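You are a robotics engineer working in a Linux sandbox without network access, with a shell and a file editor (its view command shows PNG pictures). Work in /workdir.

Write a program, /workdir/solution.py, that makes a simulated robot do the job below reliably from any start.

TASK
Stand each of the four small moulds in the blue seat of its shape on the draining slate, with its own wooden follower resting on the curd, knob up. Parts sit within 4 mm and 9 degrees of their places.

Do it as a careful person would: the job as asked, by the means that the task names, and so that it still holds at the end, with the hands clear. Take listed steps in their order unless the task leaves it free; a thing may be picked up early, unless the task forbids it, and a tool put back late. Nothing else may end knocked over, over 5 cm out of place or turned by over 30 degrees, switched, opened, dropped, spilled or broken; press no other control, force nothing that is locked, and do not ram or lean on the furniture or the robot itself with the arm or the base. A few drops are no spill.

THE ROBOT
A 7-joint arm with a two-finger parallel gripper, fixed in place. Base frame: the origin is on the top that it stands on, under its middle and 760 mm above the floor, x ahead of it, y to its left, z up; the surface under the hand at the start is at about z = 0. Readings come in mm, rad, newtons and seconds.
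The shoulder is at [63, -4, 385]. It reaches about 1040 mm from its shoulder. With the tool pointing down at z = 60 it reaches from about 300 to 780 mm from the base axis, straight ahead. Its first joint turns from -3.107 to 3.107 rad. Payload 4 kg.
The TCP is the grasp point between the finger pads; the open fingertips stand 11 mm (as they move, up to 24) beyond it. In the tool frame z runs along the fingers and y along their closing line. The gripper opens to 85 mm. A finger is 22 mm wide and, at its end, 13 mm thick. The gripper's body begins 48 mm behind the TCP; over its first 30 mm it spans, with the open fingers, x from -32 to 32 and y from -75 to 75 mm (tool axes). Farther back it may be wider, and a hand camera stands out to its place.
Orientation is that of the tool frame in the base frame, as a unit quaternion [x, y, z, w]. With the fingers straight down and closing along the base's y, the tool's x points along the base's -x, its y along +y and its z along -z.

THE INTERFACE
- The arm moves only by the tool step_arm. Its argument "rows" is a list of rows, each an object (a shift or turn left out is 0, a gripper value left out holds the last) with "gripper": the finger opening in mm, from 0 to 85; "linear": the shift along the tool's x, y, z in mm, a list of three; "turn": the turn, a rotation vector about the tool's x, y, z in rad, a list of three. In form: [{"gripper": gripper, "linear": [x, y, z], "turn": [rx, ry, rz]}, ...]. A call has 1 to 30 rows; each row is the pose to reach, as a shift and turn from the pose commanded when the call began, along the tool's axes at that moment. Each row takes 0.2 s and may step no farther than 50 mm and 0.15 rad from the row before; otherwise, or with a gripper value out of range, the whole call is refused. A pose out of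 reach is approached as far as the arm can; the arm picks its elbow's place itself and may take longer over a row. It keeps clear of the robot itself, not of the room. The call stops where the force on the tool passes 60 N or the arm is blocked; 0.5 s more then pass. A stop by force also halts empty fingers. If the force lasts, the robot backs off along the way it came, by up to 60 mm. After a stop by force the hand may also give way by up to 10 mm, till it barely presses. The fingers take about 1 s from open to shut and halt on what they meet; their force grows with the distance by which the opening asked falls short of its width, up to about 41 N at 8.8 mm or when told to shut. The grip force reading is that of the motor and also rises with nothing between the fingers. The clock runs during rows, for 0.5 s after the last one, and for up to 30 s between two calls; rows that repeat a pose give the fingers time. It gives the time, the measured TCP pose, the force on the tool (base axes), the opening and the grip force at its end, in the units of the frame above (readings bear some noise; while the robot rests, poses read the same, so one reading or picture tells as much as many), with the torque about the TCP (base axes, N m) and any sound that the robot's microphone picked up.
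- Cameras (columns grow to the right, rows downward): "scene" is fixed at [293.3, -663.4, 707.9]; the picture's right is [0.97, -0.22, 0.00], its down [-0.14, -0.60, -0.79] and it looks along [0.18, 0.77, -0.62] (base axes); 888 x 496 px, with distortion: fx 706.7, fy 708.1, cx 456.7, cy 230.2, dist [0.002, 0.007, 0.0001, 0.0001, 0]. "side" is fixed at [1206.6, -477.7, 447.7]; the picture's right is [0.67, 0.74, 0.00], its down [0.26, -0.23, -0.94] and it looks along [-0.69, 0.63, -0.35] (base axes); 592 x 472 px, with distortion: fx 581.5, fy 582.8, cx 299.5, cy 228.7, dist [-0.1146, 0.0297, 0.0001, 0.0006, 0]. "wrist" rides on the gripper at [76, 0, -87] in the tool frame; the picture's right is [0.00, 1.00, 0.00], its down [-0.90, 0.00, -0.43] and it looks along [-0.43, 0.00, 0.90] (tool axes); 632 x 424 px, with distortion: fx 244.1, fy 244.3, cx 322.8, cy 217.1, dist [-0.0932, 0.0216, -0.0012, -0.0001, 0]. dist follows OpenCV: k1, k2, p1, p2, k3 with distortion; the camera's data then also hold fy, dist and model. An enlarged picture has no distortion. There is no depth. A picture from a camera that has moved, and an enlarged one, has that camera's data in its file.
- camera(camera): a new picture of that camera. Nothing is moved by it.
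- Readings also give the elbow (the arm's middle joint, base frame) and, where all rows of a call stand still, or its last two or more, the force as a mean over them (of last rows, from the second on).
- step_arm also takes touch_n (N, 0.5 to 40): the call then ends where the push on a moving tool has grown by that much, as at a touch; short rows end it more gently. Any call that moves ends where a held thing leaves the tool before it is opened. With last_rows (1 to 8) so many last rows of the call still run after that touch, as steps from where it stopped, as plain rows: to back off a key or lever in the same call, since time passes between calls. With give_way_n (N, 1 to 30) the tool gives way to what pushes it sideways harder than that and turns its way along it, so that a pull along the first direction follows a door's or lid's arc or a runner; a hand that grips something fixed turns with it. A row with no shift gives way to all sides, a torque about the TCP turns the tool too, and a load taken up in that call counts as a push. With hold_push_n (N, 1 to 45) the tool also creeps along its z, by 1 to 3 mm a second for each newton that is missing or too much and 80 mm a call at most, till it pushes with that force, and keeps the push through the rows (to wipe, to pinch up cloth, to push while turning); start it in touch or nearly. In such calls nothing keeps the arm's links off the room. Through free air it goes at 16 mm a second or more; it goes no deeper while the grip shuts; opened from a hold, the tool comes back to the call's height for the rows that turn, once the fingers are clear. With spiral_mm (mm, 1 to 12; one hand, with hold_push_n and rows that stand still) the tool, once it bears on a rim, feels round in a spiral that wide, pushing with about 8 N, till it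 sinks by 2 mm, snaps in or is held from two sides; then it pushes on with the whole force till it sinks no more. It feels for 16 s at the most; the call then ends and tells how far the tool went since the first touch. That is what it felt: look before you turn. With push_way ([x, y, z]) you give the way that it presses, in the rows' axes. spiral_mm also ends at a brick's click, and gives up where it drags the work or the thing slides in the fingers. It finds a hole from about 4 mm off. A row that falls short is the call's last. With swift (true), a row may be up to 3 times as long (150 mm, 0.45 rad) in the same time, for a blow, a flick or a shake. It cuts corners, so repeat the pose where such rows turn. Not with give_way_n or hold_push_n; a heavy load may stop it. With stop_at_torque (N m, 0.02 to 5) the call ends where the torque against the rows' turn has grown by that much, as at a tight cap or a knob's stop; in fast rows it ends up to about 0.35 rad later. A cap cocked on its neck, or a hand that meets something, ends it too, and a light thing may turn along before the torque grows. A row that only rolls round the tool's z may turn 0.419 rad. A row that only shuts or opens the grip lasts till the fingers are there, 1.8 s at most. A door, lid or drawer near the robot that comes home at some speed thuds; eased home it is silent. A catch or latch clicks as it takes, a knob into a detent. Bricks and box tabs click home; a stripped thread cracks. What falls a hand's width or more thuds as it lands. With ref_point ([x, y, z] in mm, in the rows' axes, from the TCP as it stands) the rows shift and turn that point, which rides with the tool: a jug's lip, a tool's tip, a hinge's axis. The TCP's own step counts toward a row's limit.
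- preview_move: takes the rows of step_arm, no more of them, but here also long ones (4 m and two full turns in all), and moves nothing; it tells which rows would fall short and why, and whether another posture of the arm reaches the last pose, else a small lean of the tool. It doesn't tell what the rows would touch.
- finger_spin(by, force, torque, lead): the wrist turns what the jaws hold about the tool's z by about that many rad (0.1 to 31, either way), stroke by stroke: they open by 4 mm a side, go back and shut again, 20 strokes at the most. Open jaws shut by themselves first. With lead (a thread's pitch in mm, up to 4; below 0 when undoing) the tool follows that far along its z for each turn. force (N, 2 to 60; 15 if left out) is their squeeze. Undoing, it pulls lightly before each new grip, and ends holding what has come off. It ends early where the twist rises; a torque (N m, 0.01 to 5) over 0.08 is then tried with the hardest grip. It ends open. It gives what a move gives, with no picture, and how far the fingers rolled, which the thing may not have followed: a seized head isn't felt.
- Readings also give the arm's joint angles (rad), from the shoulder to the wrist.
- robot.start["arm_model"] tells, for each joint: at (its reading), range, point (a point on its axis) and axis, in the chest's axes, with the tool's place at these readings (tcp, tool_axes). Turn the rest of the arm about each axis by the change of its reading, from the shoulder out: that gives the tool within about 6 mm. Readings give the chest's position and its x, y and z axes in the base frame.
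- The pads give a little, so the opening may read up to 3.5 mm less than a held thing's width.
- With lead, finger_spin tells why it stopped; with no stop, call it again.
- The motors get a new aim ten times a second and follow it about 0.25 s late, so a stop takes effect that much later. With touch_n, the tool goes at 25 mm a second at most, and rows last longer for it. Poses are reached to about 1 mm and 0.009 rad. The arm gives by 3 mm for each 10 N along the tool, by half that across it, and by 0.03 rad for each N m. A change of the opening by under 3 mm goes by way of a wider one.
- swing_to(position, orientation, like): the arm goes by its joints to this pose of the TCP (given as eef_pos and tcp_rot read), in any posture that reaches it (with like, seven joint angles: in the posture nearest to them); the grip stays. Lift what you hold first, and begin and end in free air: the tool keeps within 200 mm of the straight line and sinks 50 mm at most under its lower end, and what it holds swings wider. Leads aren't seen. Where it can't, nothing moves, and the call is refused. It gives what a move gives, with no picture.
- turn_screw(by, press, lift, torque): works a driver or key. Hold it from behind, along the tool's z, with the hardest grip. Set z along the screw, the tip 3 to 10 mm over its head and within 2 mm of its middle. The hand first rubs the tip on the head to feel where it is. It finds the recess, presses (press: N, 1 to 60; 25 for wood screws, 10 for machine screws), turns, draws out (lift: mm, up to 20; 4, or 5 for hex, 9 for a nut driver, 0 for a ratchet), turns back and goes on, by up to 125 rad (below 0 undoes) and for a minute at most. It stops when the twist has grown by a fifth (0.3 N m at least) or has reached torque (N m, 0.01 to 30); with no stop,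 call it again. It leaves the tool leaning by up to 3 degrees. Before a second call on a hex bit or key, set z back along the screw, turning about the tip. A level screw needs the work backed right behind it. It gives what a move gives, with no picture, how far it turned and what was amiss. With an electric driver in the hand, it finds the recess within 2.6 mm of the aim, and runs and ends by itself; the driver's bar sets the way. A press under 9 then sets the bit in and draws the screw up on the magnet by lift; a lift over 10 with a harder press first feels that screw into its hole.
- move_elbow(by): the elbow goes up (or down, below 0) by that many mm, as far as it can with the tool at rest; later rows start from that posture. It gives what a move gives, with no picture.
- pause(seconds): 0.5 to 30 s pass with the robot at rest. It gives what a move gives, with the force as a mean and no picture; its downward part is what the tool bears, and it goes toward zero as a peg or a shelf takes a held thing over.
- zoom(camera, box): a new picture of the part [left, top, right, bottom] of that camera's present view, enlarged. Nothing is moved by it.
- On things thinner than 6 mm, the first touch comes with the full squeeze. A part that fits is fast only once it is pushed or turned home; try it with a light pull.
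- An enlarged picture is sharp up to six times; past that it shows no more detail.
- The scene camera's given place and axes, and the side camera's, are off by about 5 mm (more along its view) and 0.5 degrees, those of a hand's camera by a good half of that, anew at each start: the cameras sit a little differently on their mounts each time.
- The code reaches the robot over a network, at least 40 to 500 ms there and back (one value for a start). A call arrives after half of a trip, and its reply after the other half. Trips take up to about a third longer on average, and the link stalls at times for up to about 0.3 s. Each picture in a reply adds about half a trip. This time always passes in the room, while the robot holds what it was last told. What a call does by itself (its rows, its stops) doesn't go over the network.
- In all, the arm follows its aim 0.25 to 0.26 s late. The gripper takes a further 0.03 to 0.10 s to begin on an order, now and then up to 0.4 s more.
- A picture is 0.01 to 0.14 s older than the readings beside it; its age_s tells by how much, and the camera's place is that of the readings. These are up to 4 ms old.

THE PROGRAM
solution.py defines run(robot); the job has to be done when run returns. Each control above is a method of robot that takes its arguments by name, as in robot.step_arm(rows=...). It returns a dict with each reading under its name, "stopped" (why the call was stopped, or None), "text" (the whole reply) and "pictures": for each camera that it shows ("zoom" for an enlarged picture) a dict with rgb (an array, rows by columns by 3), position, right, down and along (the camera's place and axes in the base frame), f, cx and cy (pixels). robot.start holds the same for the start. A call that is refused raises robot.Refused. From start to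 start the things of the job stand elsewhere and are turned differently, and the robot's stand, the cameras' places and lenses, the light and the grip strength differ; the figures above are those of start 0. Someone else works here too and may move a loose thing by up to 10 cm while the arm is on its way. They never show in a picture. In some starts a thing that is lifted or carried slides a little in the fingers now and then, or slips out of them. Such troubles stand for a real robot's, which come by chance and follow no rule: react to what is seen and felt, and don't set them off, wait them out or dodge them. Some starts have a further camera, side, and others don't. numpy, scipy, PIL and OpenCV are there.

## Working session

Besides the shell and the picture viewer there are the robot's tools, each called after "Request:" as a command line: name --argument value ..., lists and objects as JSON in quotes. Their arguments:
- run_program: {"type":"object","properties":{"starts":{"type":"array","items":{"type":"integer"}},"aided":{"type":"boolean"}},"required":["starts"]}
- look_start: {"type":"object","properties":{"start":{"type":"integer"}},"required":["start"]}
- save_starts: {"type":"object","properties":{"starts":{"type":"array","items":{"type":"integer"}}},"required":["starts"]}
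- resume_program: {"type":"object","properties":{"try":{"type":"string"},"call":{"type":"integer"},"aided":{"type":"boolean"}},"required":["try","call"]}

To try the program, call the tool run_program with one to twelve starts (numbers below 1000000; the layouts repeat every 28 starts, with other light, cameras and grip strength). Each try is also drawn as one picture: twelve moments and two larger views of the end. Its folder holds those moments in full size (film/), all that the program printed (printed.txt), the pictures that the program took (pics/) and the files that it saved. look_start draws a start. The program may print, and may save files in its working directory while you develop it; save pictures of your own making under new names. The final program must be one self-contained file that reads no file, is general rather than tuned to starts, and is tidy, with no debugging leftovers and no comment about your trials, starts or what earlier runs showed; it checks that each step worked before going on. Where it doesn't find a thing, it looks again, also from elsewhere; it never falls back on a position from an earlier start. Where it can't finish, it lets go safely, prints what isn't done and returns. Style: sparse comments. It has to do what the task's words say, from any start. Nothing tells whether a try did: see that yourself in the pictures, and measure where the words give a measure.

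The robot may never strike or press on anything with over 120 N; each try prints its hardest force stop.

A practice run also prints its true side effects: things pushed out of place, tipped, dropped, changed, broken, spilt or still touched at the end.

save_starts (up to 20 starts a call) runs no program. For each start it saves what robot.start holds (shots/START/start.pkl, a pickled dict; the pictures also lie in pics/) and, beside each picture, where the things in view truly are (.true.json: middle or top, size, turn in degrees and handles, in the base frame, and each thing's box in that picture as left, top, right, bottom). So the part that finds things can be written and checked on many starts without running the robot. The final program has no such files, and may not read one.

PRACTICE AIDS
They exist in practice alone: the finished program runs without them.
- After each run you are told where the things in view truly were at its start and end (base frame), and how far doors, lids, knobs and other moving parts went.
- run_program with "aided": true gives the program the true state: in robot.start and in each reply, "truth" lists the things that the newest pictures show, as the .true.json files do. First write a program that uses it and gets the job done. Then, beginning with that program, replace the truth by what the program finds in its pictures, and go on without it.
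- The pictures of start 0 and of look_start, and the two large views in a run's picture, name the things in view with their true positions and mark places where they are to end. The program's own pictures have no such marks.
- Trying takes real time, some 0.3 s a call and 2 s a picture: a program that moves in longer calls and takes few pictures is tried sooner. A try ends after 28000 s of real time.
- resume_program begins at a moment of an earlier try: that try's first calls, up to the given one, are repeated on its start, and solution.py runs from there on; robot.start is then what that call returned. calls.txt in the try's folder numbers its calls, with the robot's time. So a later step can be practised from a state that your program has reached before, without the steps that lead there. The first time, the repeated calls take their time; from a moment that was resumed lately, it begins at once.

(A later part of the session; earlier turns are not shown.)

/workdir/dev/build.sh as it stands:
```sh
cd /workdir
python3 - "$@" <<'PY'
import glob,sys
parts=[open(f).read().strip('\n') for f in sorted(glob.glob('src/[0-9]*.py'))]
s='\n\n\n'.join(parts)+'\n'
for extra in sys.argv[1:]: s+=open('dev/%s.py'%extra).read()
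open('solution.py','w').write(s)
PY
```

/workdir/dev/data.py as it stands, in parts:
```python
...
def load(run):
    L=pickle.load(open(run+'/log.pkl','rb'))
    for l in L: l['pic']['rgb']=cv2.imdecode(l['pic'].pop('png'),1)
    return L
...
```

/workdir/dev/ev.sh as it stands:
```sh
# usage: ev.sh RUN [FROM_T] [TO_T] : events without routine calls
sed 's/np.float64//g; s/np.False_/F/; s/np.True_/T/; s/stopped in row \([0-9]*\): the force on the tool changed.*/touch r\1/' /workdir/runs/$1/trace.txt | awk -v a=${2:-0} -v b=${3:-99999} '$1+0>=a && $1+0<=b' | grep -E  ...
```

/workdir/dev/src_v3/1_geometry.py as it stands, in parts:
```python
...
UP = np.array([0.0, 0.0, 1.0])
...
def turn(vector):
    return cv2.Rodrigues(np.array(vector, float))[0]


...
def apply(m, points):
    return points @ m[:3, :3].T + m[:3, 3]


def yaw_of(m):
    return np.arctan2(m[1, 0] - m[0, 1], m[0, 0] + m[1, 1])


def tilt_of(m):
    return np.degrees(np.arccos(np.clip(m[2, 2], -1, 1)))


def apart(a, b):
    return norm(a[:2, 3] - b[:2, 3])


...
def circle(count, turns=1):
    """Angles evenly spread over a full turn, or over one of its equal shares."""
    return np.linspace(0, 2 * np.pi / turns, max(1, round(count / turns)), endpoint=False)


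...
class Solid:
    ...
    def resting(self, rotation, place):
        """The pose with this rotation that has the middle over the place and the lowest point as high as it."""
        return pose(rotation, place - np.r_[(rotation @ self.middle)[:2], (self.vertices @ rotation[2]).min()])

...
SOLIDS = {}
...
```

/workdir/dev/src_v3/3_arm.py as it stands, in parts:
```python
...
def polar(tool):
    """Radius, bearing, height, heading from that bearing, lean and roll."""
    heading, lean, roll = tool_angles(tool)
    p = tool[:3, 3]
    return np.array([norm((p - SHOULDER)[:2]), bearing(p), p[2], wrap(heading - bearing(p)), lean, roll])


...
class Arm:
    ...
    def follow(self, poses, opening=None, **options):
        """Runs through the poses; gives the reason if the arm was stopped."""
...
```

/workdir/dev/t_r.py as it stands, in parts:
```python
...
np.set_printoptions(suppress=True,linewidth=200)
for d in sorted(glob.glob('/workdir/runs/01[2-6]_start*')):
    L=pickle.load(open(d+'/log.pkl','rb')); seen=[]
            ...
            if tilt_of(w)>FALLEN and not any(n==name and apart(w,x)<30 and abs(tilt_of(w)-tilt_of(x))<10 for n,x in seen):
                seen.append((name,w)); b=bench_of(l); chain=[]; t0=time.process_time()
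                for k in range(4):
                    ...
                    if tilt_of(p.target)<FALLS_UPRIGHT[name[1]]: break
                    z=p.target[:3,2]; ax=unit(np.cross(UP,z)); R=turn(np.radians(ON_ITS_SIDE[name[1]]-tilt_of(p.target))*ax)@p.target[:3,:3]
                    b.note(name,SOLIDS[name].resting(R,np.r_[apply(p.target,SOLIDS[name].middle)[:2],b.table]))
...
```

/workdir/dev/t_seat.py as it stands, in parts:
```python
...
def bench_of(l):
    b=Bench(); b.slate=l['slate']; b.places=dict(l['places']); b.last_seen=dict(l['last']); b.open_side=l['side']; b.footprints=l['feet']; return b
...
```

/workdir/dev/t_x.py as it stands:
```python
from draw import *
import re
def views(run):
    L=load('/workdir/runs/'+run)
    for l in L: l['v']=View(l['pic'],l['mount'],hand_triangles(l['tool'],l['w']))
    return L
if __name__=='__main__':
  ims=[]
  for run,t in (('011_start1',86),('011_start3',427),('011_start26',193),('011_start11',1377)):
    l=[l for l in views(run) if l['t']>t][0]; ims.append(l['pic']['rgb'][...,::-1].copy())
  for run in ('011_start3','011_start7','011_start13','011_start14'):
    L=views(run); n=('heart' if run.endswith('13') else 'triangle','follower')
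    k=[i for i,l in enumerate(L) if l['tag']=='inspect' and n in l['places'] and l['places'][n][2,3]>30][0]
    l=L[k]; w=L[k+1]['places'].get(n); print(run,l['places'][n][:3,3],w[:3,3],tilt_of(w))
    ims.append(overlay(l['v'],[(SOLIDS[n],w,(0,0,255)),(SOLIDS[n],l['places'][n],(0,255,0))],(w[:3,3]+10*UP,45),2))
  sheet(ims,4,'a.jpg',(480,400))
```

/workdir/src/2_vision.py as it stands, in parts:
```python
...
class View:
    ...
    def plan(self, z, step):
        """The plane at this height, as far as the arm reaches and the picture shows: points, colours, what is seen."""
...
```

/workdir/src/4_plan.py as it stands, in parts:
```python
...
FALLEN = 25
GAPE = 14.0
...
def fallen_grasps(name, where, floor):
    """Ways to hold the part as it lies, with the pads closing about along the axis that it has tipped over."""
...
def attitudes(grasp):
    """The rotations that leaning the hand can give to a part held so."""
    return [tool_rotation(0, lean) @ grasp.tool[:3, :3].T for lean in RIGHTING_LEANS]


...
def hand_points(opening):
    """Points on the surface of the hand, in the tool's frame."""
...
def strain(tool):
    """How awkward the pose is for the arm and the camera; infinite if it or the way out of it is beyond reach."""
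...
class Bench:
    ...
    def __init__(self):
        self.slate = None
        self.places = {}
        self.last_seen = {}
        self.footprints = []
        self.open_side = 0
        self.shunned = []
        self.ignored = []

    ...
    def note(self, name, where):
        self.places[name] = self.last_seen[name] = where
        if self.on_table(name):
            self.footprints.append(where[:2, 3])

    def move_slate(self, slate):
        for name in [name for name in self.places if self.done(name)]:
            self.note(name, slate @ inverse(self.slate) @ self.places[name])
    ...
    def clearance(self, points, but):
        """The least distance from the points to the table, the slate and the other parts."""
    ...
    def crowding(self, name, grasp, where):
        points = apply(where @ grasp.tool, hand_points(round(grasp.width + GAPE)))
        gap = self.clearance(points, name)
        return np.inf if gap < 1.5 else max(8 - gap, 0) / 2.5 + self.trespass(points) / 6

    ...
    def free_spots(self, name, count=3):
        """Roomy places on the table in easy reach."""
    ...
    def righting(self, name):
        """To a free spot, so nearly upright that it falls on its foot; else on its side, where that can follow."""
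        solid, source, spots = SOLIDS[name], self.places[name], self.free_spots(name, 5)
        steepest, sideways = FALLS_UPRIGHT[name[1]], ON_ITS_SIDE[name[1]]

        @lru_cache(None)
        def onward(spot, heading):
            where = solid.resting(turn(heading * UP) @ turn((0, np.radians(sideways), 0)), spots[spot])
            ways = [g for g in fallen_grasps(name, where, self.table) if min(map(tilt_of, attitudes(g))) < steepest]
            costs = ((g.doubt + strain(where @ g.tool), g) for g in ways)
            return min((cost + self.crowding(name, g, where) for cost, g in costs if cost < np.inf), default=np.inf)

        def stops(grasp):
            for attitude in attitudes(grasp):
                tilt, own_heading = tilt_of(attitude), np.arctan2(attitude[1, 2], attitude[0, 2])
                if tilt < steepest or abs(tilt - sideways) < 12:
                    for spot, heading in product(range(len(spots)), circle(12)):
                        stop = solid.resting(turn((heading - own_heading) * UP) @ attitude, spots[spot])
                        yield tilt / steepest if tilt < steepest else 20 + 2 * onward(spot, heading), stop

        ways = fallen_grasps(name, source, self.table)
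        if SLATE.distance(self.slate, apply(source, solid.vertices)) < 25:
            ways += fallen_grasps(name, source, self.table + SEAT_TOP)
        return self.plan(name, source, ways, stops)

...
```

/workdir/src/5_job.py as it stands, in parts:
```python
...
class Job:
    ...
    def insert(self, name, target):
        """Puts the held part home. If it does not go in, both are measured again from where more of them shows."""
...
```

```bash
cd /workdir && sh dev/ev.sh 017_start0 | tail -42 | cut -c1-230; echo; sh dev/ev.sh 017_start25 | grep -A12 "DROP ('heart', 'follower')" | cut -c1-200
```

```text
 647.2 locate > (('heart', 'follower'), [562.0, -5.0, 16.0], '0.69', 'err [1.0, -0.7, 0.5] yaw 74.8 tilt 108.6/109 age 0', 'cpu 333')
 647.2 move < (('heart', 'follower'), 'cost 28.6', [481.93, -0.03, 35.02, 0.02, 0.0, 0.24], [480.83, -0.01, 40.37, 0.01, 0.0, 0.0], 45.1, 'tilt 109>109')
 691.5 lower > -0.6
 694.8 forget > (('heart', 'follower'), T)
 705.7 locate > (('heart', 'follower'), [560.0, -5.0, 16.0], '0.68', 'err [0.6, -0.9, 1.0] yaw 75.3 tilt 108.9/109 age 0', 'cpu 390')
 705.7 move < (('heart', 'follower'), 'cost 28.4', [480.57, -0.03, 35.11, 0.03, 0.0, 0.25], [480.87, -0.01, 39.82, 0.01, 0.0, 0.0], 45.1, 'tilt 109>110')
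 749.7 lower > -0.3
 753.0 forget > (('heart', 'follower'), T)
 764.6 locate > (('heart', 'follower'), [560.0, -5.0, 16.0], '0.69', 'err [0.5, -0.2, 0.8] yaw 74.0 tilt 108.2/109 age 0', 'cpu 436')
 764.6 move < (('heart', 'follower'), 'cost 28.4', [479.53, -0.03, 34.92, 0.04, 0.0, 0.24], [480.8, -0.01, 39.97, 0.01, 0.0, 0.0], 45.1, 'tilt 108>109')
 808.8 lower > -0.7
 812.0 forget > (('heart', 'follower'), T)
 823.4 locate > (('heart', 'follower'), [560.0, -6.0, 16.0], '0.69', 'err [0.7, -0.5, 0.6] yaw 74.4 tilt 108.3/109 age 0', 'cpu 483')
 823.4 move < (('heart', 'follower'), 'cost 28.5', [481.6, -0.03, 34.94, 0.02, 0.0, 0.24], [480.8, -0.01, 40.25, 0.01, 0.0, 0.0], 45.1, 'tilt 108>109')
 823.4 unwind < 
 861.4    #350 swing_to 0  [520.2, -135.8, 259.7] F [-0.4, 0.5, -0.1] w 85.4 0.0 j [-0.5, 0.5, -0.3, 1.8, 0.1, 0.7, 0.2]  
 875.9 lower > -0.5
 879.2 forget > (('heart', 'follower'), T)
 889.8 locate > (('heart', 'follower'), [559.0, -7.0, 16.0], '0.68', 'err [1.0, -0.6, 0.5] yaw 74.7 tilt 108.3/109 age 0', 'cpu 521')
 889.8 move < (('heart', 'follower'), 'cost 28.6', [480.52, -0.03, 34.98, -0.01, 0.0, 0.24], [480.8, -0.01, 40.33, 0.01, 0.0, 0.0], 45.1, 'tilt 108>109')
 934.4 lower > -0.6
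 937.6 forget > (('heart', 'follower'), T)
 948.1 locate > (('heart', 'follower'), [559.0, -6.0, 16.0], '0.68', 'err [0.6, -0.8, 0.9] yaw 74.2 tilt 108.2/109 age 0', 'cpu 559')
 948.1 move < (('heart', 'follower'), 'cost 28.3', [480.48, -0.03, 34.84, 0.03, 0.0, 0.24], [480.8, -0.01, 39.81, 0.01, 0.0, 0.0], 45.1, 'tilt 108>109')
 992.5 lower > -0.2
 995.7 forget > (('heart', 'follower'), T)
1006.3 locate > (('heart', 'follower'), [561.0, -6.0, 16.0], '0.69', 'err [1.0, -0.5, 0.8] yaw 74.5 tilt 108.4/109 age 0', 'cpu 595')
1006.3 move < (('heart', 'follower'), 'cost 12.0', [489.53, -0.03, 37.58, 0.1, -0.37, 0.26], [528.62, 0.04, 28.33, -0.57, 0.96, -0.0], 45.1, 'tilt 108>32')
1040.5 move ! Setback('there is no room for the fingers')
1040.5 move < (('heart', 'follower'), 'cost 28.4', [481.61, -0.03, 34.92, 0.01, 0.0, 0.24], [480.82, -0.01, 39.89, 0.01, 0.0, 0.0], 45.1, 'tilt 108>109')
1057.5 lower > -0.5
1060.8 forget > (('heart', 'follower'), T)
1071.9 locate > (('heart', 'follower'), [561.0, -4.0, 16.0], '0.69', 'err [0.8, -0.5, 0.9] yaw 74.4 tilt 108.3/109 age 0', 'cpu 643')
1071.9 unwind < 
1109.9    #440 swing_to 0  [520.6, -134.2, 260.2] F [0.2, 0.3, -1.1] w 85.3 0.1 j [-0.5, 0.5, -0.3, 1.8, 0.1, 0.7, 0.2]  
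1115.6 inspect > heart-mould 2 True [[0.85, 0.79], [0.83, 0.65]] | true z 38.0 tilt 0
1115.6 inspect > round-mould 2 True [[0.92, 0.87], [0.9, 0.84]] | true z 38.0 tilt 0
1115.6 inspect > round-follower 2 True [[0.76, 0.65], [0.78, 0.67]] | true z 67.0 tilt 0
1115.6 inspect > triangle-mould 2 True [[0.89, 0.79], [0.92, 0.88]] | true z 38.0 tilt 0
1115.6 inspect > triangle-follower 2 True [[0.76, 0.6], [0.79, 0.68]] | true z 67.0 tilt 0
1115.6 inspect > square-mould 2 True [[0.56, 0.6], [0.91, 0.85]] | true z 38.0 tilt 0
1115.6 inspect > square-follower 2 True [[0.42, 0.4], [0.83, 0.69]] | true z 67.0 tilt 0

 511.7 DROP ('heart', 'follower') slate [648.0, 134.0, 87.0] 1
 514.4 forget > (('heart', 'follower'), True)
 515.8 move ! Setback('it slipped out of the fingers')
 529.2 locate > (('heart', 'follower'), [664.0, 73.0, 16.0], '0.00', 'err [-778.0, -373.3, 762.6] yaw 44.0 tilt 0.0/115 age 0', 'cpu 183')
 529.2 locate > (('heart', 'follower'), [664.0, 73.0, 51.0], '0.19', 'err [-119.8, -286.2, 809.8] yaw -102.6 tilt 73.2/115 age 0', 'cpu 230')
 569.6 locate > (('heart', 'follower'), [499.0, 67.0, 16.0], '0.26', 'err [-287.4, -281.5, 760.6] yaw -29.5 tilt 104.4/115 age 0', 'cpu 275')
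 612.5 locate > (('heart', 'follower'), [691.0, 40.0, 16.0], '0.21', 'err [-104.7, -304.2, 761.1] yaw 169.2 tilt 108.8/115 age 0', 'cpu 314')
 651.6 locate > (('heart', 'follower'), [631.0, -77.0, 16.0], '0.16', 'err [-132.4, -461.0, 761.8] yaw -91.3 tilt 114.5/115 age 0', 'cpu 355')
 695.7 locate > (('heart', 'follower'), [575.0, 109.0, 16.0], '0.00', 'err [-778.0, -373.3, 762.6] yaw 44.0 tilt 0.0/115 age 0', 'cpu 398')
 695.7 locate > (('heart', 'follower'), [575.0, 109.0, 51.0], '0.00', 'err [-778.0, -373.3, 762.6] yaw 44.0 tilt 0.0/115 age 0', 'cpu 457')
 735.6 locate > (('heart', 'follower'), [641.0, 148.0, 16.0], '0.00', 'err [-778.0, -373.3, 762.6] yaw 44.0 tilt 0.0/115 age 0', 'cpu 499')
 735.6 locate > (('heart', 'follower'), [641.0, 148.0, 51.0], '0.00', 'err [-778.0, -373.3, 762.6] yaw 44.0 tilt 0.0/115 age 0', 'cpu 545')
 836.3 locate > (('heart', 'follower'), [664.0, 75.0, 16.0], '0.18', 'err [-119.2, -283.3, 806.7] yaw -102.7 tilt 75.1/115 age 0', 'cpu 581')
```

```bash
cd /workdir && sh dev/build.sh && cd dev && cat > t_r2.py <<'EOF'
from t_seat import *
np.set_printoptions(suppress=True,linewidth=200)
name=('heart','follower')
L=pickle.load(open('/workdir/runs/017_start0/log.pkl','rb'))
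l=next(l for l in L if l['t']>706 and name in l['places'])
b=bench_of(l); w=b.places[name]
print({n:p[:3,3].round().tolist() for n,p in b.places.items()},b.slate[:3,3],yaw_of(b.slate),w.round(2),b.free_spots(name,5))
ways=fallen_grasps(name,w,b.table)
for g in ways:
    tool=w@g.tool
    if strain(tool)==np.inf: continue
    pts=apply(w@g.tool,hand_points(round(g.width+GAPE)))
    print('w %.1f doubt %.1f'%(g.width,g.doubt),polar(tool).round(2),'rel %.0f'%(180-tilt_of(g.tool)),'strain %.1f'%strain(tool),'crowd %.1f'%b.crowding(name,g,w),'gap %.1f floor %.1f'%(b.clearance(pts,name),pts[:,2].min()-b.table),'best tilt %.0f'%min(map(tilt_of,attitudes(g))), b.plan(name,w,[g],lambda g:[(0,SOLIDS[name].resting(turn(y*UP)@a,s)) for a in attitudes(g) if tilt_of(a)<40 for y in circle(12) for s in b.free_spots(name,5)]).cost)
EOF
python3 t_r2.py
```

```text
{('round', 'follower'): [784.0, -93.0, 51.0], ('triangle', 'follower'): [707.0, -92.0, 50.0], ('square', 'follower'): [626.0, -92.0, 49.0], ('triangle', 'mould'): [707.0, -93.0, 16.0], ('round', 'mould'): [785.0, -93.0, 15.0], ('square', 'mould'): [627.0, -92.0, 16.0], ('heart', 'mould'): [863.0, -92.0, 15.0], ('heart', 'follower'): [537.0, -6.0, 21.0]} [744.87784707 -92.29201163   0.87503258] 3.140745668888745 [[  0.21   0.26   0.94 536.64]
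 [  0.63  -0.78   0.08  -6.23]
 [  0.75   0.57  -0.32  20.73]
 [  0.     0.     0.     1.  ]] [array([555.        ,   0.        ,   0.87503258]), array([555.        ,  75.        ,   0.87503258]), array([615.        ,  15.        ,   0.87503258]), array([495.        ,  15.        ,   0.87503258]), array([495.        ,  90.        ,   0.87503258])]
w 17.8 doubt 0.1 [507.42  -0.01  30.48   0.09  -0.38  -0.  ] rel 87 strain 1.5 crowd inf gap -1.5 floor 3.8 best tilt 32 inf
w 45.1 doubt 4.4 [489.35  -0.03  37.77   0.13  -0.37   0.26] rel 88 strain 1.6 crowd inf gap 0.1 floor 5.2 best tilt 33 inf
w 45.1 doubt 3.3 [484.61  -0.03  36.86   0.07  -0.19   0.25] rel 99 strain 0.8 crowd 1.1 gap 5.3 floor 5.3 best tilt 44 inf
w 45.1 doubt 2.2 [480.57  -0.03  35.11   0.03   0.     0.25] rel 110 strain 0.1 crowd 1.1 gap 5.4 floor 5.4 best tilt 55 inf
w 45.1 doubt 3.3 [476.54  -0.03  36.86  -0.02   0.19   0.25] rel 121 strain 0.2 crowd 1.1 gap 5.3 floor 5.3 best tilt 66 inf
w 45.1 doubt 4.4 [471.82  -0.03  37.77  -0.07   0.37   0.26] rel 132 strain 0.5 crowd 1.1 gap 5.2 floor 5.2 best tilt 77 inf
w 48.6 doubt 4.2 [488.79  -0.02  27.73   0.1   -0.58  -0.  ] rel 76 strain 5.0 crowd inf gap -6.3 floor 5.6 best tilt 21 inf
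w 48.6 doubt 3.2 [484.99  -0.02  27.63   0.1   -0.38  -0.  ] rel 87 strain 1.5 crowd 1.9 gap 3.3 floor 5.9 best tilt 32 inf
w 48.6 doubt 3.0 [481.62  -0.02  26.66   0.1   -0.19  -0.  ] rel 98 strain 0.7 crowd 0.8 gap 6.0 floor 6.0 best tilt 43 inf
w 48.6 doubt 3.0 [478.86  -0.02  24.85   0.1    0.    -0.  ] rel 109 strain 0.0 crowd 0.8 gap 6.1 floor 6.1 best tilt 54 inf
w 48.6 doubt 3.0 [476.09  -0.02  26.66   0.1    0.19  -0.  ] rel 120 strain 0.1 crowd 0.8 gap 6.0 floor 6.0 best tilt 65 inf
w 48.6 doubt 3.2 [472.72  -0.02  27.63   0.1    0.38  -0.  ] rel 131 strain 0.5 crowd 0.9 gap 5.9 floor 5.9 best tilt 76 inf
w 48.6 doubt 4.2 [468.93  -0.02  27.73   0.1    0.58  -0.  ] rel 142 strain 2.4 crowd 1.0 gap 5.6 floor 5.6 best tilt 87 inf
```

```bash
cd /workdir && cat > dev/edit.py <<'EOF'
def sub(p,*pairs):
    s=open(p).read()
    for a,b in pairs:
        assert s.count(a)==1,(p,a,s.count(a))
        s=s.replace(a,b)
    open(p,'w').write(s)
EOF
python3 - <<'EOF'
import sys; sys.path.insert(0,'dev')
from edit import sub
sub('src/4_plan.py',
('''        self.footprints = []
''','''        self.footprints = []
        self.lain = []
'''),
('''            self.footprints.append(where[:2, 3])
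''','''            self.footprints.append(where[:2, 3])
        elif tilt_of(where) > FALLEN:
            self.lain.append(where)
'''),
('''spots[spot])
            ways = [g for''','''spots[spot])
            if any(apart(where, before) < 45 and where[:3, 2] @ before[:3, 2] > 0.75 for before in self.lain):
                return np.inf
            ways = [g for'''),
('''else on its side, where that can follow."""''','''else on its side, anew, where that can follow."""'''))
EOF
awk 'length>120{print FILENAME":"FNR": "$0}' src/*.py; sh dev/build.sh; cd dev; sed -i 's/01\[2-6\]_start\*/01[67]_start*/; s/b=bench_of(l); chain/b=bench_of(l); b.note(name,w); chain/; s/ON_ITS_SIDE\[name\[1\]\]-tilt_of/(90 if name[1]=="mould" else 108)-tilt_of/' t_r.py; python3 t_r.py
```

```text
src/4_plan.py:254:         """To a free spot, so nearly upright that it falls on its foot; else on its side, anew, where that can follow."""
/016_start0 289 ('heart', 'mould') [838. -23.] ['90>24 (8.8, w53, [694.  71.])'] cpu 2.9
/016_start1 148 ('heart', 'mould') [668. 132.] ['27>5 (0.6, w53, [522. 327.])'] cpu 3.6
/016_start1 670 ('triangle', 'follower') [685. 331.] ['105>39 (8.8, w18, [375. 471.])'] cpu 4.1
016_start12 328 ('triangle', 'mould') [436. 125.] ['90>24 (9.2, w54, [607.  69.])'] cpu 3.9
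016_start25 319 ('square', 'mould') [390. 487.] ['90>24 (4.7, w51, [385. 532.])'] cpu 3.4
016_start25 356 ('square', 'mould') [482. 504.] ['90>24 (4.9, w51, [370. 488.])'] cpu 3.7
016_start25 536 ('round', 'follower') [582. 211.] ['144>124 (28.2, w47, [398. 451.])', '108>31 (6.2, w18, [441. 475.])'] cpu 15.0
016_start25 587 ('round', 'follower') [450. 411.] ['119>31 (9.1, w18, [441. 475.])'] cpu 6.9
016_start25 690 ('heart', 'follower') [712. 198.] ['115>115 (27.0, w49, [631. 324.])', '108>31 (10.4, w49, [476. 382.])'] cpu 7.3
016_start25 757 ('heart', 'follower') [557. 338.] ['115>126 (26.7, w49, [570. 399.])', '108>31 (7.0, w18, [476. 382.])'] cpu 6.7
016_start25 2890 ('heart', 'follower') [497. 306.] ['176>122 (30.5, w49, [467. 383.])', '108>31 (5.6, w18, [543. 390.])'] cpu 8.9
016_start27 353 ('heart', 'follower') [711.  98.] ['108>120 (36.6, w45, [419. 419.])', '108>31 (7.6, w18, [441. 473.])'] cpu 6.6
016_start27 420 ('heart', 'follower') [491. 387.] ['108>109 (27.8, w45, [503. 451.])', '108>31 (7.0, w18, [461. 400.])'] cpu 7.3
/016_start5 112 ('triangle', 'mould') [565. 427.] ['90>101 (25.0, w54, [562. 263.])', '90>24 (7.8, w54, [618. 221.])'] cpu 3.0
/016_start5 186 ('triangle', 'mould') [578. 306.] ['90>24 (9.5, w54, [618. 229.])'] cpu 1.6
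/016_start5 394 ('round', 'mould') [597. 182.] ['35>13 (0.9, w56, [565. 282.])'] cpu 6.9
/017_start0 506 ('heart', 'follower') [535. 105.] ['109>109 (28.3, w45, [631.  68.])', '108>31 (6.8, w18, [506.  35.])'] cpu 8.0
/017_start0 561 ('heart', 'follower') [715.  41.] ['108>109 (28.9, w45, [537.  -1.])', '108>108 (26.0, w45, [477.  14.])', '108>31 (6.2, w18, [604.  20.])'] cpu 11.9
/017_start0 621 ('heart', 'follower') [536.  -7.] ['108>109 (28.3, w45, [477.  14.])', '108>31 (6.2, w18, [604.  20.])'] cpu 6.5
017_start13 174 ('triangle', 'mould') [478.  33.] ['none'] cpu 2.1
017_start25 273 ('square', 'mould') [323. 505.] ['179>93 (28.3, w51, [351. 480.])', '90>24 (4.2, w51, [427. 490.])'] cpu 4.4
017_start25 335 ('square', 'mould') [351. 479.] ['90>24 (4.2, w51, [426. 490.])'] cpu 2.4
017_start27 153 ('square', 'mould') [487. 480.] ['177>101 (29.7, w51, [477. 460.])', '90>24 (4.7, w51, [682. 200.])'] cpu 4.3
017_start27 208 ('square', 'mould') [457. 495.] ['90>24 (5.1, w51, [637. 280.])'] cpu 3.7
/017_start6 143 ('square', 'mould') [632. -93.] ['30>8 (1.4, w51, [438. -45.])'] cpu 2.0
/017_start9 183 ('triangle', 'mould') [702. -65.] ['90>24 (8.2, w54, [768. -34.])'] cpu 3.2
```

```bash
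cd /workdir && python3 - <<'EOF'
import sys; sys.path.insert(0,'dev')
from edit import sub
sub('src/4_plan.py',('''"""To a free spot, so nearly upright that it falls on its foot; else on its side, anew, where that can follow."""''',
'''"""To a free spot, so nearly upright that it falls on its foot; else on its side where that can follow."""'''))
EOF
sh dev/build.sh spy
```

```text
(no output)
```

Request:
run_program --starts '[56,58,61,62,63,65,68,69,70,76,77,80]' --aided true

```text
start 56: the program ran to its end; ended at 357 s after 186 calls; force stops 0; side effects: none; picture: runs/018_start56/film.png
truly, at the start (base frame, mm): heart mould middle [373.0, -14.0, 24.0], turned 96.0 degrees; heart follower middle [347.0, 113.0, 20.0], turned -21.0 degrees; round mould middle [478.0, 12.0, 24.0], turned 180.0 degrees; round follower middle [891.0, 106.0, 20.0], turned 100.0 degrees; triangle mould middle [642.0, 18.0, 24.0], turned 68.0 degrees; triangle follower middle [499.0, -69.0, 20.0], turned 25.0 degrees; square mould middle [769.0, 28.0, 24.0], turned -124.0 degrees; square follower middle [534.0, 91.0, 20.0], turned 40.0 degrees
truly, at the end (base frame, mm): heart mould middle [863.0, -90.0, 38.0], turned -178.0 degrees; heart follower middle [863.0, -89.0, 67.0], turned -177.0 degrees; round mould middle [785.0, -93.0, 38.0], turned 180.0 degrees; round follower middle [785.0, -93.0, 67.0], turned 89.0 degrees; triangle mould middle [702.0, -90.0, 38.0], turned 60.0 degrees; triangle follower middle [703.0, -91.0, 67.0], turned 59.0 degrees; square mould middle [627.0, -93.0, 38.0], turned -90.0 degrees; square follower middle [627.0, -93.0, 67.0], turned 0.0 degrees; kitchen scale tare button middle [655.0, -194.0, 19.0],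 slid to -0.0 (shut 0.0, open 2.0); draining slate middle [745.0, -92.0, 12.0], turned 180.0 degrees; kitchen scale middle [710.0, -280.0, 9.0], turned 180.0 degrees; measuring jug middle [920.0, -250.0, 73.0], turned 20.0 degrees; wooden board middle [496.0, -292.0, 15.0], turned -164.0 degrees
truly, parts that move: kitchen scale tare button slides from 0 (shut) to 2 (open) mm: -0 at the start, -0 to -0 on the way, -0 at the end
All moulds and followers are in place.

start 58: the program ran to its end; ended at 298 s after 176 calls; force stops 0; side effects: none; picture: runs/018_start58/film.png
truly, at the start (base frame, mm): heart mould middle [281.0, 538.0, 24.0], turned -167.0 degrees; heart follower middle [479.0, 532.0, 20.0], turned -2.0 degrees; round mould middle [354.0, 437.0, 24.0], turned -99.0 degrees; round follower middle [645.0, 367.0, 20.0], turned 52.0 degrees; triangle mould middle [670.0, 218.0, 24.0], turned -109.0 degrees; triangle follower middle [709.0, 304.0, 20.0], turned 13.0 degrees; square mould middle [562.0, 308.0, 24.0], turned 104.0 degrees; square follower middle [502.0, 388.0, 20.0], turned 135.0 degrees; measuring jug middle [544.0, -50.0, 73.0], turned -25.0 degrees; ladle middle [746.0, -202.0, 44.0], turned 137.0 degrees; ricotta basket middle [435.0, -180.0, 36.0], turned 135.0 degrees; colander middle [552.0, -368.0, 63.0], turned 155.0 degrees; dial thermometer middle [280.0, -204.0, 6.0], turned -125.0 degrees; kitchen scale middle [375.0, 78.0, 9.0], turned 135.0 degrees; ricotta basket middle [346.0, -276.0, 36.0], turned 152.0 degrees; draining slate middle [532.0, 186.0, 12.0], turned 135.0 degrees
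truly, at the end (base frame, mm): heart mould middle [618.0, 105.0, 38.0], turned 135.0 degrees; heart follower middle [619.0, 104.0, 67.0], turned 135.0 degrees; round mould middle [561.0, 158.0, 38.0], turned -157.0 degrees; round follower middle [561.0, 159.0, 67.0], turned 48.0 degrees; triangle mould middle [508.0, 214.0, 38.0], turned -105.0 degrees; triangle follower middle [503.0, 220.0, 67.0], turned 16.0 degrees; square mould middle [449.0, 270.0, 38.0], turned 135.0 degrees; square follower middle [449.0, 270.0, 67.0], turned 135.0 degrees; measuring jug middle [544.0, -50.0, 73.0], turned -25.0 degrees; draining slate middle [532.0, 186.0, 12.0], turned 135.0 degrees; kitchen scale tare button middle [397.0, 177.0, 19.0], slid to -0.0 (shut 0.0, open 2.0); kitchen scale middle [375.0, 78.0, 9.0], turned 135.0 degrees; ladle middle [746.0, -202.0, 44.0], turned 137.0 degrees; ricotta basket middle [435.0, -180.0, 36.0], turned 135.0 degrees; dial thermometer middle [280.0, -204.0, 6.0], turned -125.0 degrees; wooden board middle [215.0, 220.0, 15.0], turned 151.0 degrees
truly, parts that move: kitchen scale tare button slides from 0 (shut) to 2 (open) mm: -0 at the start, -0 to -0 on the way, -0 at the end
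triangle follower: it has been moved
All moulds and followers are in place.

start 61: the program ran to its end; ended at 322 s after 181 calls; force stops 0; side effects: none; picture: runs/018_start61/film.png
truly, at the start (base frame, mm): heart mould middle [551.0, 359.0, 24.0], turned -83.0 degrees; heart follower middle [400.0, 360.0, 20.0], turned 64.0 degrees; round mould middle [327.0, 445.0, 24.0], turned -21.0 degrees; round follower middle [637.0, 307.0, 20.0], turned -50.0 degrees; triangle mould middle [600.0, 244.0, 24.0], turned 128.0 degrees; triangle follower middle [460.0, 404.0, 20.0], turned 145.0 degrees; square mould middle [721.0, 198.0, 24.0], turned -172.0 degrees; square follower middle [510.0, 506.0, 20.0], turned -41.0 degrees; kitchen scale tare button middle [397.0, 177.0, 19.0], slid to -0.0 (shut 0.0, open 2.0); wooden board middle [215.0, 220.0, 15.0], turned 151.0 degrees; draining slate middle [532.0, 186.0, 12.0], turned 135.0 degrees; kitchen scale middle [375.0, 78.0, 9.0], turned 135.0 degrees
truly, at the end (base frame, mm): heart mould middle [618.0, 104.0, 38.0], turned 135.0 degrees; heart follower middle [619.0, 103.0, 67.0], turned 135.0 degrees; round mould middle [561.0, 159.0, 38.0], turned -83.0 degrees; round follower middle [561.0, 158.0, 67.0], turned -63.0 degrees; triangle mould middle [501.0, 212.0, 38.0], turned 135.0 degrees; triangle follower middle [502.0, 213.0, 67.0], turned 135.0 degrees; square mould middle [448.0, 271.0, 38.0], turned 135.0 degrees; square follower middle [449.0, 272.0, 67.0], turned -45.0 degrees; measuring jug middle [544.0, -49.0, 73.0], turned -25.0 degrees; draining slate middle [532.0, 186.0, 12.0], turned 135.0 degrees; kitchen scale tare button middle [397.0, 177.0, 19.0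], slid to -0.0 (shut 0.0, open 2.0); kitchen scale middle [375.0, 78.0, 9.0], turned 135.0 degrees; ladle middle [746.0, -202.0, 44.0], turned 137.0 degrees; ricotta basket middle [435.0, -180.0, 36.0], turned 135.0 degrees; dial thermometer middle [280.0, -204.0, 6.0], turned -125.0 degrees; wooden board middle [215.0, 220.0, 15.0], turned 151.0 degrees
truly, parts that move: kitchen scale tare button slides from 0 (shut) to 2 (open) mm: -0 at the start, -0 to -0 on the way, -0 at the end
heart mould: it slipped out of the fingers
All moulds and followers are in place.

start 62: the program ran to its end; ended at 535 s after 246 calls; force stops 0; side effects: none; picture: runs/018_start62/film.png
truly, at the start (base frame, mm): heart mould middle [713.0, -32.0, 24.0], turned 158.0 degrees; heart follower middle [496.0, -15.0, 20.0], turned -136.0 degrees; round mould middle [382.0, -114.0, 24.0], turned 82.0 degrees; round follower middle [535.0, 70.0, 20.0], turned -9.0 degrees; triangle mould middle [827.0, -13.0, 24.0], turned 130.0 degrees; triangle follower middle [612.0, 31.0, 20.0], turned 144.0 degrees; square mould middle [507.0, -98.0, 24.0], turned -3.0 degrees; square follower middle [367.0, -9.0, 20.0], turned -84.0 degrees; dough scraper middle [318.0, -461.0, 9.0], turned 177.0 degrees; wooden board middle [497.0, -342.0, 15.0], turned -164.0 degrees; dough scraper middle [276.0, -477.0, 6.0], turned 0.0 degrees; paper cup of salt middle [203.0, -331.0, 40.0], turned -80.0 degrees; kitchen scale tare button middle [655.0, -244.0, 19.0], slid to -0.0 (shut 0.0, open 2.0); kitchen scale middle [710.0, -330.0, 9.0], turned 180.0 degrees; steel dish middle [35.0, -277.0, 16.0], turned -180.0 degrees
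truly, at the end (base frame, mm): heart mould middle [863.0, -140.0, 38.0], turned -180.0 degrees; heart follower middle [863.0, -141.0, 67.0], turned -179.0 degrees; round mould middle [784.0, -142.0, 38.0], turned 162.0 degrees; round follower middle [784.0, -142.0, 67.0], turned -90.0 degrees; triangle mould middle [702.0, -140.0, 38.0], turned 59.0 degrees; triangle follower middle [706.0, -148.0, 67.0], turned 179.0 degrees; square mould middle [627.0, -142.0, 38.0], turned 0.0 degrees; square follower middle [628.0, -142.0, 67.0], turned -91.0 degrees; kitchen scale tare button middle [655.0, -244.0, 19.0], slid to -0.0 (shut 0.0, open 2.0); draining slate middle [745.0, -142.0, 12.0], turned 180.0 degrees; kitchen scale middle [710.0, -330.0, 9.0], turned 180.0 degrees; measuring jug middle [920.0, -300.0, 73.0], turned 20.0 degrees; wooden board middle [497.0, -342.0, 15.0], turned -164.0 degrees
truly, parts that move: kitchen scale tare button slides from 0 (shut) to 2 (open) mm: -0 at the start, -0 to -0 on the way, -0 at the end
heart mould: it slipped out of the fingers
heart mould: there is no room for the fingers
heart mould: it slipped out of the fingers
round follower: it slipped out of the fingers
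All moulds and followers are in place.

start 63: the program ran to its end; ended at 588 s after 263 calls; force stops 0; side effects: none; picture: runs/018_start63/film.png
truly, at the start (base frame, mm): heart mould middle [463.0, 54.0, 24.0], turned -102.0 degrees; heart follower middle [494.0, 134.0, 20.0], turned 161.0 degrees; round mould middle [332.0, 74.0, 24.0], turned 29.0 degrees; round follower middle [318.0, -16.0, 20.0], turned 139.0 degrees; triangle mould middle [598.0, 135.0, 24.0], turned 104.0 degrees; triangle follower middle [755.0, 122.0, 20.0], turned 114.0 degrees; square mould middle [578.0, 34.0, 24.0], turned 136.0 degrees; square follower middle [712.0, 16.0, 20.0], turned -23.0 degrees; draining slate middle [645.0, -92.0, 12.0], turned 180.0 degrees; kitchen scale tare button middle [555.0, -194.0, 19.0], slid to -0.0 (shut 0.0, open 2.0); kitchen scale middle [610.0, -280.0, 9.0], turned 180.0 degrees; wooden board middle [396.0, -292.0, 15.0], turned -164.0 degrees; measuring jug middle [820.0, -250.0, 73.0], turned 20.0 degrees
truly, at the end (base frame, mm): heart mould middle [764.0, -89.0, 38.0], turned -180.0 degrees; heart follower middle [764.0, -88.0, 67.0], turned -179.0 degrees; round mould middle [684.0, -92.0, 38.0], turned 18.0 degrees; round follower middle [685.0, -92.0, 67.0], turned 145.0 degrees; triangle mould middle [602.0, -89.0, 38.0], turned 60.0 degrees; triangle follower middle [603.0, -90.0, 67.0], turned 59.0 degrees; square mould middle [527.0, -92.0, 38.0], turned 90.0 degrees; square follower middle [528.0, -92.0, 67.0], turned 0.0 degrees; draining slate middle [645.0, -92.0, 12.0], turned 180.0 degrees; kitchen scale tare button middle [555.0, -194.0, 19.0], slid to -0.0 (shut 0.0, open 2.0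); kitchen scale middle [610.0, -280.0, 9.0], turned 180.0 degrees; measuring jug middle [820.0, -250.0, 73.0], turned 20.0 degrees; wooden board middle [396.0, -292.0, 15.0], turned -164.0 degrees
truly, parts that move: kitchen scale tare button slides from 0 (shut) to 2 (open) mm: -0 at the start, -0 to -0 on the way, -0 at the end
triangle mould: it slipped out of the fingers
heart mould: it slipped out of the fingers
heart mould: it slipped out of the fingers
heart mould: it slipped out of the fingers
All moulds and followers are in place.

start 65: the program ran to its end; ended at 439 s after 209 calls; force stops 0; side effects: none; picture: runs/018_start65/film.png
truly, at the start (base frame, mm): heart mould middle [511.0, 29.0, 24.0], turned 4.0 degrees; heart follower middle [497.0, -119.0, 20.0], turned -56.0 degrees; round mould middle [361.0, 63.0, 24.0], turned -15.0 degrees; round follower middle [751.0, 77.0, 20.0], turned -176.0 degrees; triangle mould middle [747.0, -39.0, 24.0], turned -102.0 degrees; triangle follower middle [900.0, -22.0, 20.0], turned 170.0 degrees; square mould middle [622.0, -36.0, 24.0], turned -159.0 degrees; square follower middle [666.0, 42.0, 20.0], turned 7.0 degrees; wooden board middle [496.0, -342.0, 15.0], turned -164.0 degrees; kitchen scale tare button middle [655.0, -244.0, 19.0], slid to -0.0 (shut 0.0, open 2.0); kitchen scale middle [710.0, -330.0, 9.0], turned 180.0 degrees; draining slate middle [745.0, -142.0, 12.0], turned 180.0 degrees; dough scraper middle [318.0, -461.0, 9.0], turned 177.0 degrees; paper cup of salt middle [203.0, -331.0, 40.0], turned -80.0 degrees
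truly, at the end (base frame, mm): heart mould middle [864.0, -140.0, 38.0], turned -180.0 degrees; heart follower middle [865.0, -140.0, 67.0], turned -180.0 degrees; round mould middle [785.0, -143.0, 38.0], turned -144.0 degrees; round follower middle [785.0, -142.0, 67.0], turned 161.0 degrees; triangle mould middle [709.0, -141.0, 38.0], turned -60.0 degrees; triangle follower middle [706.0, -148.0, 67.0], turned -178.0 degrees; square mould middle [627.0, -142.0, 38.0], turned 180.0 degrees; square follower middle [627.0, -142.0, 67.0], turned 0.0 degrees; kitchen scale tare button middle [655.0, -244.0, 19.0], slid to -0.0 (shut 0.0, open 2.0); draining slate middle [745.0, -142.0, 12.0], turned 180.0 degrees; kitchen scale middle [710.0, -330.0, 9.0], turned 180.0 degrees; measuring jug middle [920.0, -300.0, 73.0], turned 20.0 degrees; wooden board middle [496.0, -342.0, 15.0], turned -164.0 degrees
truly, parts that move: kitchen scale tare button slides from 0 (shut) to 2 (open) mm: -0 at the start, -0 to -0 on the way, -0 at the end
square mould: it is not where it was
All moulds and followers are in place.

start 68: the program ran to its end; ended at 493 s after 229 calls; force stops 0; side effects: none; picture: runs/018_start68/film.png
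truly, at the start (base frame, mm): heart mould middle [488.0, 64.0, 24.0], turned 118.0 degrees; heart follower middle [358.0, 128.0, 20.0], turned 14.0 degrees; round mould middle [693.0, 105.0, 24.0], turned -24.0 degrees; round follower middle [777.0, 29.0, 20.0], turned 106.0 degrees; triangle mould middle [910.0, -37.0, 24.0], turned 62.0 degrees; triangle follower middle [466.0, -72.0, 20.0], turned 68.0 degrees; square mould middle [605.0, 36.0, 24.0], turned 81.0 degrees; square follower middle [299.0, 34.0, 20.0], turned -86.0 degrees; wooden board middle [446.0, -292.0, 15.0], turned -164.0 degrees; kitchen scale tare button middle [605.0, -194.0, 19.0], slid to -0.0 (shut 0.0, open 2.0); dough scraper middle [268.0, -411.0, 9.0], turned 177.0 degrees; kitchen scale middle [660.0, -280.0, 9.0], turned 180.0 degrees; paper cup of salt middle [153.0, -281.0, 40.0], turned -80.0 degrees; dough scraper middle [226.0, -427.0, 6.0], turned -1.0 degrees
truly, at the end (base frame, mm): heart mould middle [814.0, -89.0, 38.0], turned -180.0 degrees; heart follower middle [814.0, -89.0, 67.0], turned -179.0 degrees; round mould middle [735.0, -93.0, 38.0], turned -36.0 degrees; round follower middle [736.0, -93.0, 67.0], turned 108.0 degrees; triangle mould middle [652.0, -90.0, 38.0], turned 60.0 degrees; triangle follower middle [652.0, -90.0, 67.0], turned 60.0 degrees; square mould middle [576.0, -92.0, 38.0], turned 89.0 degrees; square follower middle [576.0, -92.0, 67.0], turned -91.0 degrees; draining slate middle [695.0, -92.0, 12.0], turned 180.0 degrees; kitchen scale tare button middle [605.0, -194.0, 19.0], slid to -0.0 (shut 0.0, open 2.0); kitchen scale middle [660.0, -280.0, 9.0], turned 180.0 degrees; measuring jug middle [870.0, -250.0, 73.0], turned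 20.0 degrees; wooden board middle [446.0, -292.0, 15.0], turned -164.0 degrees
truly, parts that move: kitchen scale tare button slides from 0 (shut) to 2 (open) mm: -0 at the start, -0 to -0 on the way, -0 at the end
square follower: the fingers did not get hold of it
square follower: the fingers did not get hold of it
square follower: the fingers did not get hold of it
All moulds and followers are in place.

start 69: the program ran to its end; ended at 332 s after 174 calls; force stops 0; side effects: none; picture: runs/018_start69/film.png
truly, at the start (base frame, mm): heart mould middle [429.0, -115.0, 24.0], turned 8.0 degrees; heart follower middle [461.0, 61.0, 20.0], turned 42.0 degrees; round mould middle [328.0, -17.0, 24.0], turned 101.0 degrees; round follower middle [721.0, 63.0, 20.0], turned -33.0 degrees; triangle mould middle [711.0, -30.0, 24.0], turned 2.0 degrees; triangle follower middle [602.0, 42.0, 20.0], turned -123.0 degrees; square mould middle [523.0, -36.0, 24.0], turned -174.0 degrees; square follower middle [446.0, -31.0, 20.0], turned -121.0 degrees; kitchen scale tare button middle [555.0, -244.0, 19.0], slid to -0.0 (shut 0.0, open 2.0); draining slate middle [645.0, -142.0, 12.0], turned 180.0 degrees; kitchen scale middle [610.0, -330.0, 9.0], turned 180.0 degrees; wooden board middle [396.0, -342.0, 15.0], turned -164.0 degrees; measuring jug middle [820.0, -300.0, 73.0], turned 20.0 degrees
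truly, at the end (base frame, mm): heart mould middle [764.0, -140.0, 38.0], turned -180.0 degrees; heart follower middle [764.0, -139.0, 67.0], turned -179.0 degrees; round mould middle [685.0, -142.0, 38.0], turned 91.0 degrees; round follower middle [686.0, -143.0, 67.0], turned -45.0 degrees; triangle mould middle [609.0, -141.0, 38.0], turned -60.0 degrees; triangle follower middle [606.0, -148.0, 67.0], turned -180.0 degrees; square mould middle [527.0, -142.0, 38.0], turned 180.0 degrees; square follower middle [528.0, -142.0, 67.0], turned -90.0 degrees; draining slate middle [645.0, -142.0, 12.0], turned 180.0 degrees; kitchen scale tare button middle [555.0, -244.0, 19.0], slid to -0.0 (shut 0.0, open 2.0); kitchen scale middle [610.0, -330.0, 9.0], turned 180.0 degrees; measuring jug middle [820.0, -300.0, 73.0], turned 20.0 degrees; wooden board middle [396.0, -342.0, 15.0], turned -164.0 degrees
truly, parts that move: kitchen scale tare button slides from 0 (shut) to 2 (open) mm: -0 at the start, -0 to -0 on the way, -0 at the end
All moulds and followers are in place.

start 70: the program ran to its end; ended at 361 s after 198 calls; force stops 0; side effects: none; picture: runs/018_start70/film.png
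truly, at the start (base frame, mm): heart mould middle [555.0, 22.0, 24.0], turned -150.0 degrees; heart follower middle [467.0, 26.0, 20.0], turned 22.0 degrees; round mould middle [320.0, 93.0, 24.0], turned -142.0 degrees; round follower middle [493.0, -69.0, 20.0], turned 25.0 degrees; triangle mould middle [774.0, 13.0, 24.0], turned 162.0 degrees; triangle follower middle [686.0, 103.0, 20.0], turned -150.0 degrees; square mould middle [656.0, 23.0, 24.0], turned -162.0 degrees; square follower middle [527.0, 121.0, 20.0], turned -154.0 degrees; wooden board middle [496.0, -292.0, 15.0], turned -164.0 degrees; kitchen scale tare button middle [655.0, -194.0, 19.0], slid to -0.0 (shut 0.0, open 2.0); kitchen scale middle [710.0, -280.0, 9.0], turned 180.0 degrees; dough scraper middle [318.0, -411.0, 9.0], turned 177.0 degrees; draining slate middle [745.0, -92.0, 12.0], turned 180.0 degrees; paper cup of salt middle [203.0, -281.0, 40.0], turned -80.0 degrees; dough scraper middle [276.0, -427.0, 6.0], turned -1.0 degrees
truly, at the end (base frame, mm): heart mould middle [864.0, -90.0, 38.0], turned -180.0 degrees; heart follower middle [865.0, -90.0, 67.0], turned -179.0 degrees; round mould middle [784.0, -93.0, 38.0], turned -54.0 degrees; round follower middle [785.0, -93.0, 67.0], turned 37.0 degrees; triangle mould middle [706.0, -96.0, 38.0], turned 180.0 degrees; triangle follower middle [706.0, -96.0, 67.0], turned 179.0 degrees; square mould middle [627.0, -92.0, 38.0], turned 179.0 degrees; square follower middle [627.0, -92.0, 67.0], turned 179.0 degrees; kitchen scale tare button middle [655.0, -194.0, 19.0], slid to -0.0 (shut 0.0, open 2.0); draining slate middle [745.0, -92.0, 12.0], turned 180.0 degrees; kitchen scale middle [710.0, -280.0,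 9.0], turned 180.0 degrees; measuring jug middle [920.0, -250.0, 73.0], turned 20.0 degrees; wooden board middle [496.0, -292.0, 15.0], turned -164.0 degrees
truly, parts that move: kitchen scale tare button slides from 0 (shut) to 2 (open) mm: -0 at the start, -0 to -0 on the way, -0 at the end
triangle mould: it has been moved
triangle mould: it is not where it was
All moulds and followers are in place.

start 76: the program ran to its end; ended at 295 s after 172 calls; force stops 0; side effects: none; picture: runs/018_start76/film.png
truly, at the start (base frame, mm): heart mould middle [492.0, 0.0, 24.0], turned -112.0 degrees; heart follower middle [506.0, -87.0, 20.0], turned -80.0 degrees; round mould middle [384.0, -28.0, 24.0], turned 98.0 degrees; round follower middle [613.0, 53.0, 20.0], turned 169.0 degrees; triangle mould middle [788.0, -22.0, 24.0], turned -50.0 degrees; triangle follower middle [589.0, -50.0, 20.0], turned 15.0 degrees; square mould middle [667.0, -41.0, 24.0], turned -163.0 degrees; square follower middle [502.0, 81.0, 20.0], turned 21.0 degrees
truly, at the end (base frame, mm): heart mould middle [862.0, -139.0, 38.0], turned -180.0 degrees; heart follower middle [862.0, -139.0, 67.0], turned -180.0 degrees; round mould middle [785.0, -142.0, 38.0], turned 0.0 degrees; round follower middle [786.0, -143.0, 67.0], turned 144.0 degrees; triangle mould middle [709.0, -140.0, 38.0], turned -60.0 degrees; triangle follower middle [702.0, -140.0, 67.0], turned 60.0 degrees; square mould middle [627.0, -142.0, 38.0], turned -180.0 degrees; square follower middle [628.0, -143.0, 67.0], turned 1.0 degrees; kitchen scale tare button middle [655.0, -244.0, 19.0], slid to -0.0 (shut 0.0, open 2.0); draining slate middle [745.0, -142.0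, 12.0], turned -180.0 degrees; kitchen scale middle [710.0, -330.0, 9.0], turned 180.0 degrees; measuring jug middle [920.0, -300.0, 73.0], turned 20.0 degrees; wooden board middle [497.0, -342.0, 15.0], turned -164.0 degrees
truly, parts that move: kitchen scale tare button slides from 0 (shut) to 2 (open) mm: -0 at the start, -0 to -0 on the way, -0 at the end
All moulds and followers are in place.

start 77: the program ran to its end; ended at 307 s after 174 calls; force stops 0; side effects: none; picture: runs/018_start77/film.png
truly, at the start (base frame, mm): heart mould middle [446.0, 42.0, 24.0], turned -10.0 degrees; heart follower middle [346.0, -28.0, 20.0], turned 6.0 degrees; round mould middle [426.0, -51.0, 24.0], turned -7.0 degrees; round follower middle [596.0, -22.0, 20.0], turned 127.0 degrees; triangle mould middle [692.0, -18.0, 24.0], turned -41.0 degrees; triangle follower middle [269.0, -9.0, 20.0], turned -41.0 degrees; square mould middle [658.0, 79.0, 24.0], turned 9.0 degrees; square follower middle [571.0, 67.0, 20.0], turned 117.0 degrees
truly, at the end (base frame, mm): heart mould middle [763.0, -139.0, 38.0], turned 179.0 degrees; heart follower middle [763.0, -140.0, 67.0], turned 179.0 degrees; round mould middle [684.0, -142.0, 38.0], turned -17.0 degrees; round follower middle [684.0, -142.0, 67.0], turned 110.0 degrees; triangle mould middle [610.0, -140.0, 38.0], turned -61.0 degrees; triangle follower middle [610.0, -139.0, 67.0], turned -62.0 degrees; square mould middle [527.0, -142.0, 38.0], turned 0.0 degrees; square follower middle [527.0, -142.0, 67.0], turned 90.0 degrees; draining slate middle [645.0, -142.0, 12.0], turned 180.0 degrees; kitchen scale tare button middle [555.0, -244.0, 19.0], slid to -0.0 (shut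 0.0, open 2.0); kitchen scale middle [610.0, -330.0, 9.0], turned 180.0 degrees; measuring jug middle [820.0, -300.0, 73.0], turned 20.0 degrees; wooden board middle [396.0, -342.0, 15.0], turned -164.0 degrees
truly, parts that move: kitchen scale tare button slides from 0 (shut) to 2 (open) mm: -0 at the start, -0 to -0 on the way, -0 at the end
All moulds and followers are in place.

start 80: the program ran to its end; ended at 390 s after 204 calls; force stops 0; side effects: none; picture: runs/018_start80/film.png
truly, at the start (base frame, mm): heart mould middle [450.0, 604.0, 24.0], turned 47.0 degrees; heart follower middle [522.0, 484.0, 20.0], turned -7.0 degrees; round mould middle [385.0, 453.0, 24.0], turned 38.0 degrees; round follower middle [644.0, 306.0, 20.0], turned 121.0 degrees; triangle mould middle [518.0, 359.0, 24.0], turned -148.0 degrees; triangle follower middle [599.0, 426.0, 20.0], turned -103.0 degrees; square mould middle [721.0, 262.0, 24.0], turned 44.0 degrees; square follower middle [395.0, 357.0, 20.0], turned 118.0 degrees; wooden board middle [215.0, 220.0, 15.0], turned 151.0 degrees; paper cup of salt middle [16.0, 436.0, 40.0], turned -125.0 degrees; kitchen scale tare button middle [397.0, 177.0, 19.0], slid to -0.0 (shut 0.0, open 2.0); dough scraper middle [5.0, 262.0, 9.0], turned 132.0 degrees; dough scraper middle [-36.0, 281.0, 6.0], turned -46.0 degrees; steel dish middle [-65.0, 593.0, 16.0], turned 135.0 degrees; draining slate middle [532.0, 186.0, 12.0], turned 135.0 degrees; kitchen scale middle [375.0, 78.0, 9.0], turned 135.0 degrees
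truly, at the end (base frame, mm): heart mould middle [619.0, 105.0, 38.0], turned 135.0 degrees; heart follower middle [619.0, 106.0, 67.0], turned 135.0 degrees; round mould middle [561.0, 158.0, 38.0], turned -9.0 degrees; round follower middle [561.0, 158.0, 67.0], turned 121.0 degrees; triangle mould middle [509.0, 213.0, 38.0], turned -105.0 degrees; triangle follower middle [510.0, 213.0, 67.0], turned -104.0 degrees; square mould middle [448.0, 270.0, 38.0], turned -45.0 degrees; square follower middle [449.0, 270.0, 67.0], turned 135.0 degrees; measuring jug middle [544.0, -50.0, 73.0], turned -25.0 degrees; draining slate middle [532.0, 186.0, 12.0], turned 135.0 degrees; kitchen scale tare button middle [397.0, 177.0, 19.0], slid to -0.0 (shut 0.0, open 2.0); kitchen scale middle [375.0, 78.0, 9.0], turned 135.0 degrees; ladle middle [746.0, -202.0, 44.0], turned 137.0 degrees; ricotta basket middle [435.0, -180.0, 36.0], turned 135.0 degrees; dial thermometer middle [280.0, -204.0, 6.0], turned -125.0 degrees; wooden board middle [215.0, 220.0, 15.0], turned 151.0 degrees
truly, parts that move: kitchen scale tare button slides from 0 (shut) to 2 (open) mm: -0 at the start, -0 to -0 on the way, -0 at the end
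heart follower: it slipped out of the fingers
heart follower: it slipped out of the fingers
All moulds and followers are in place.
```

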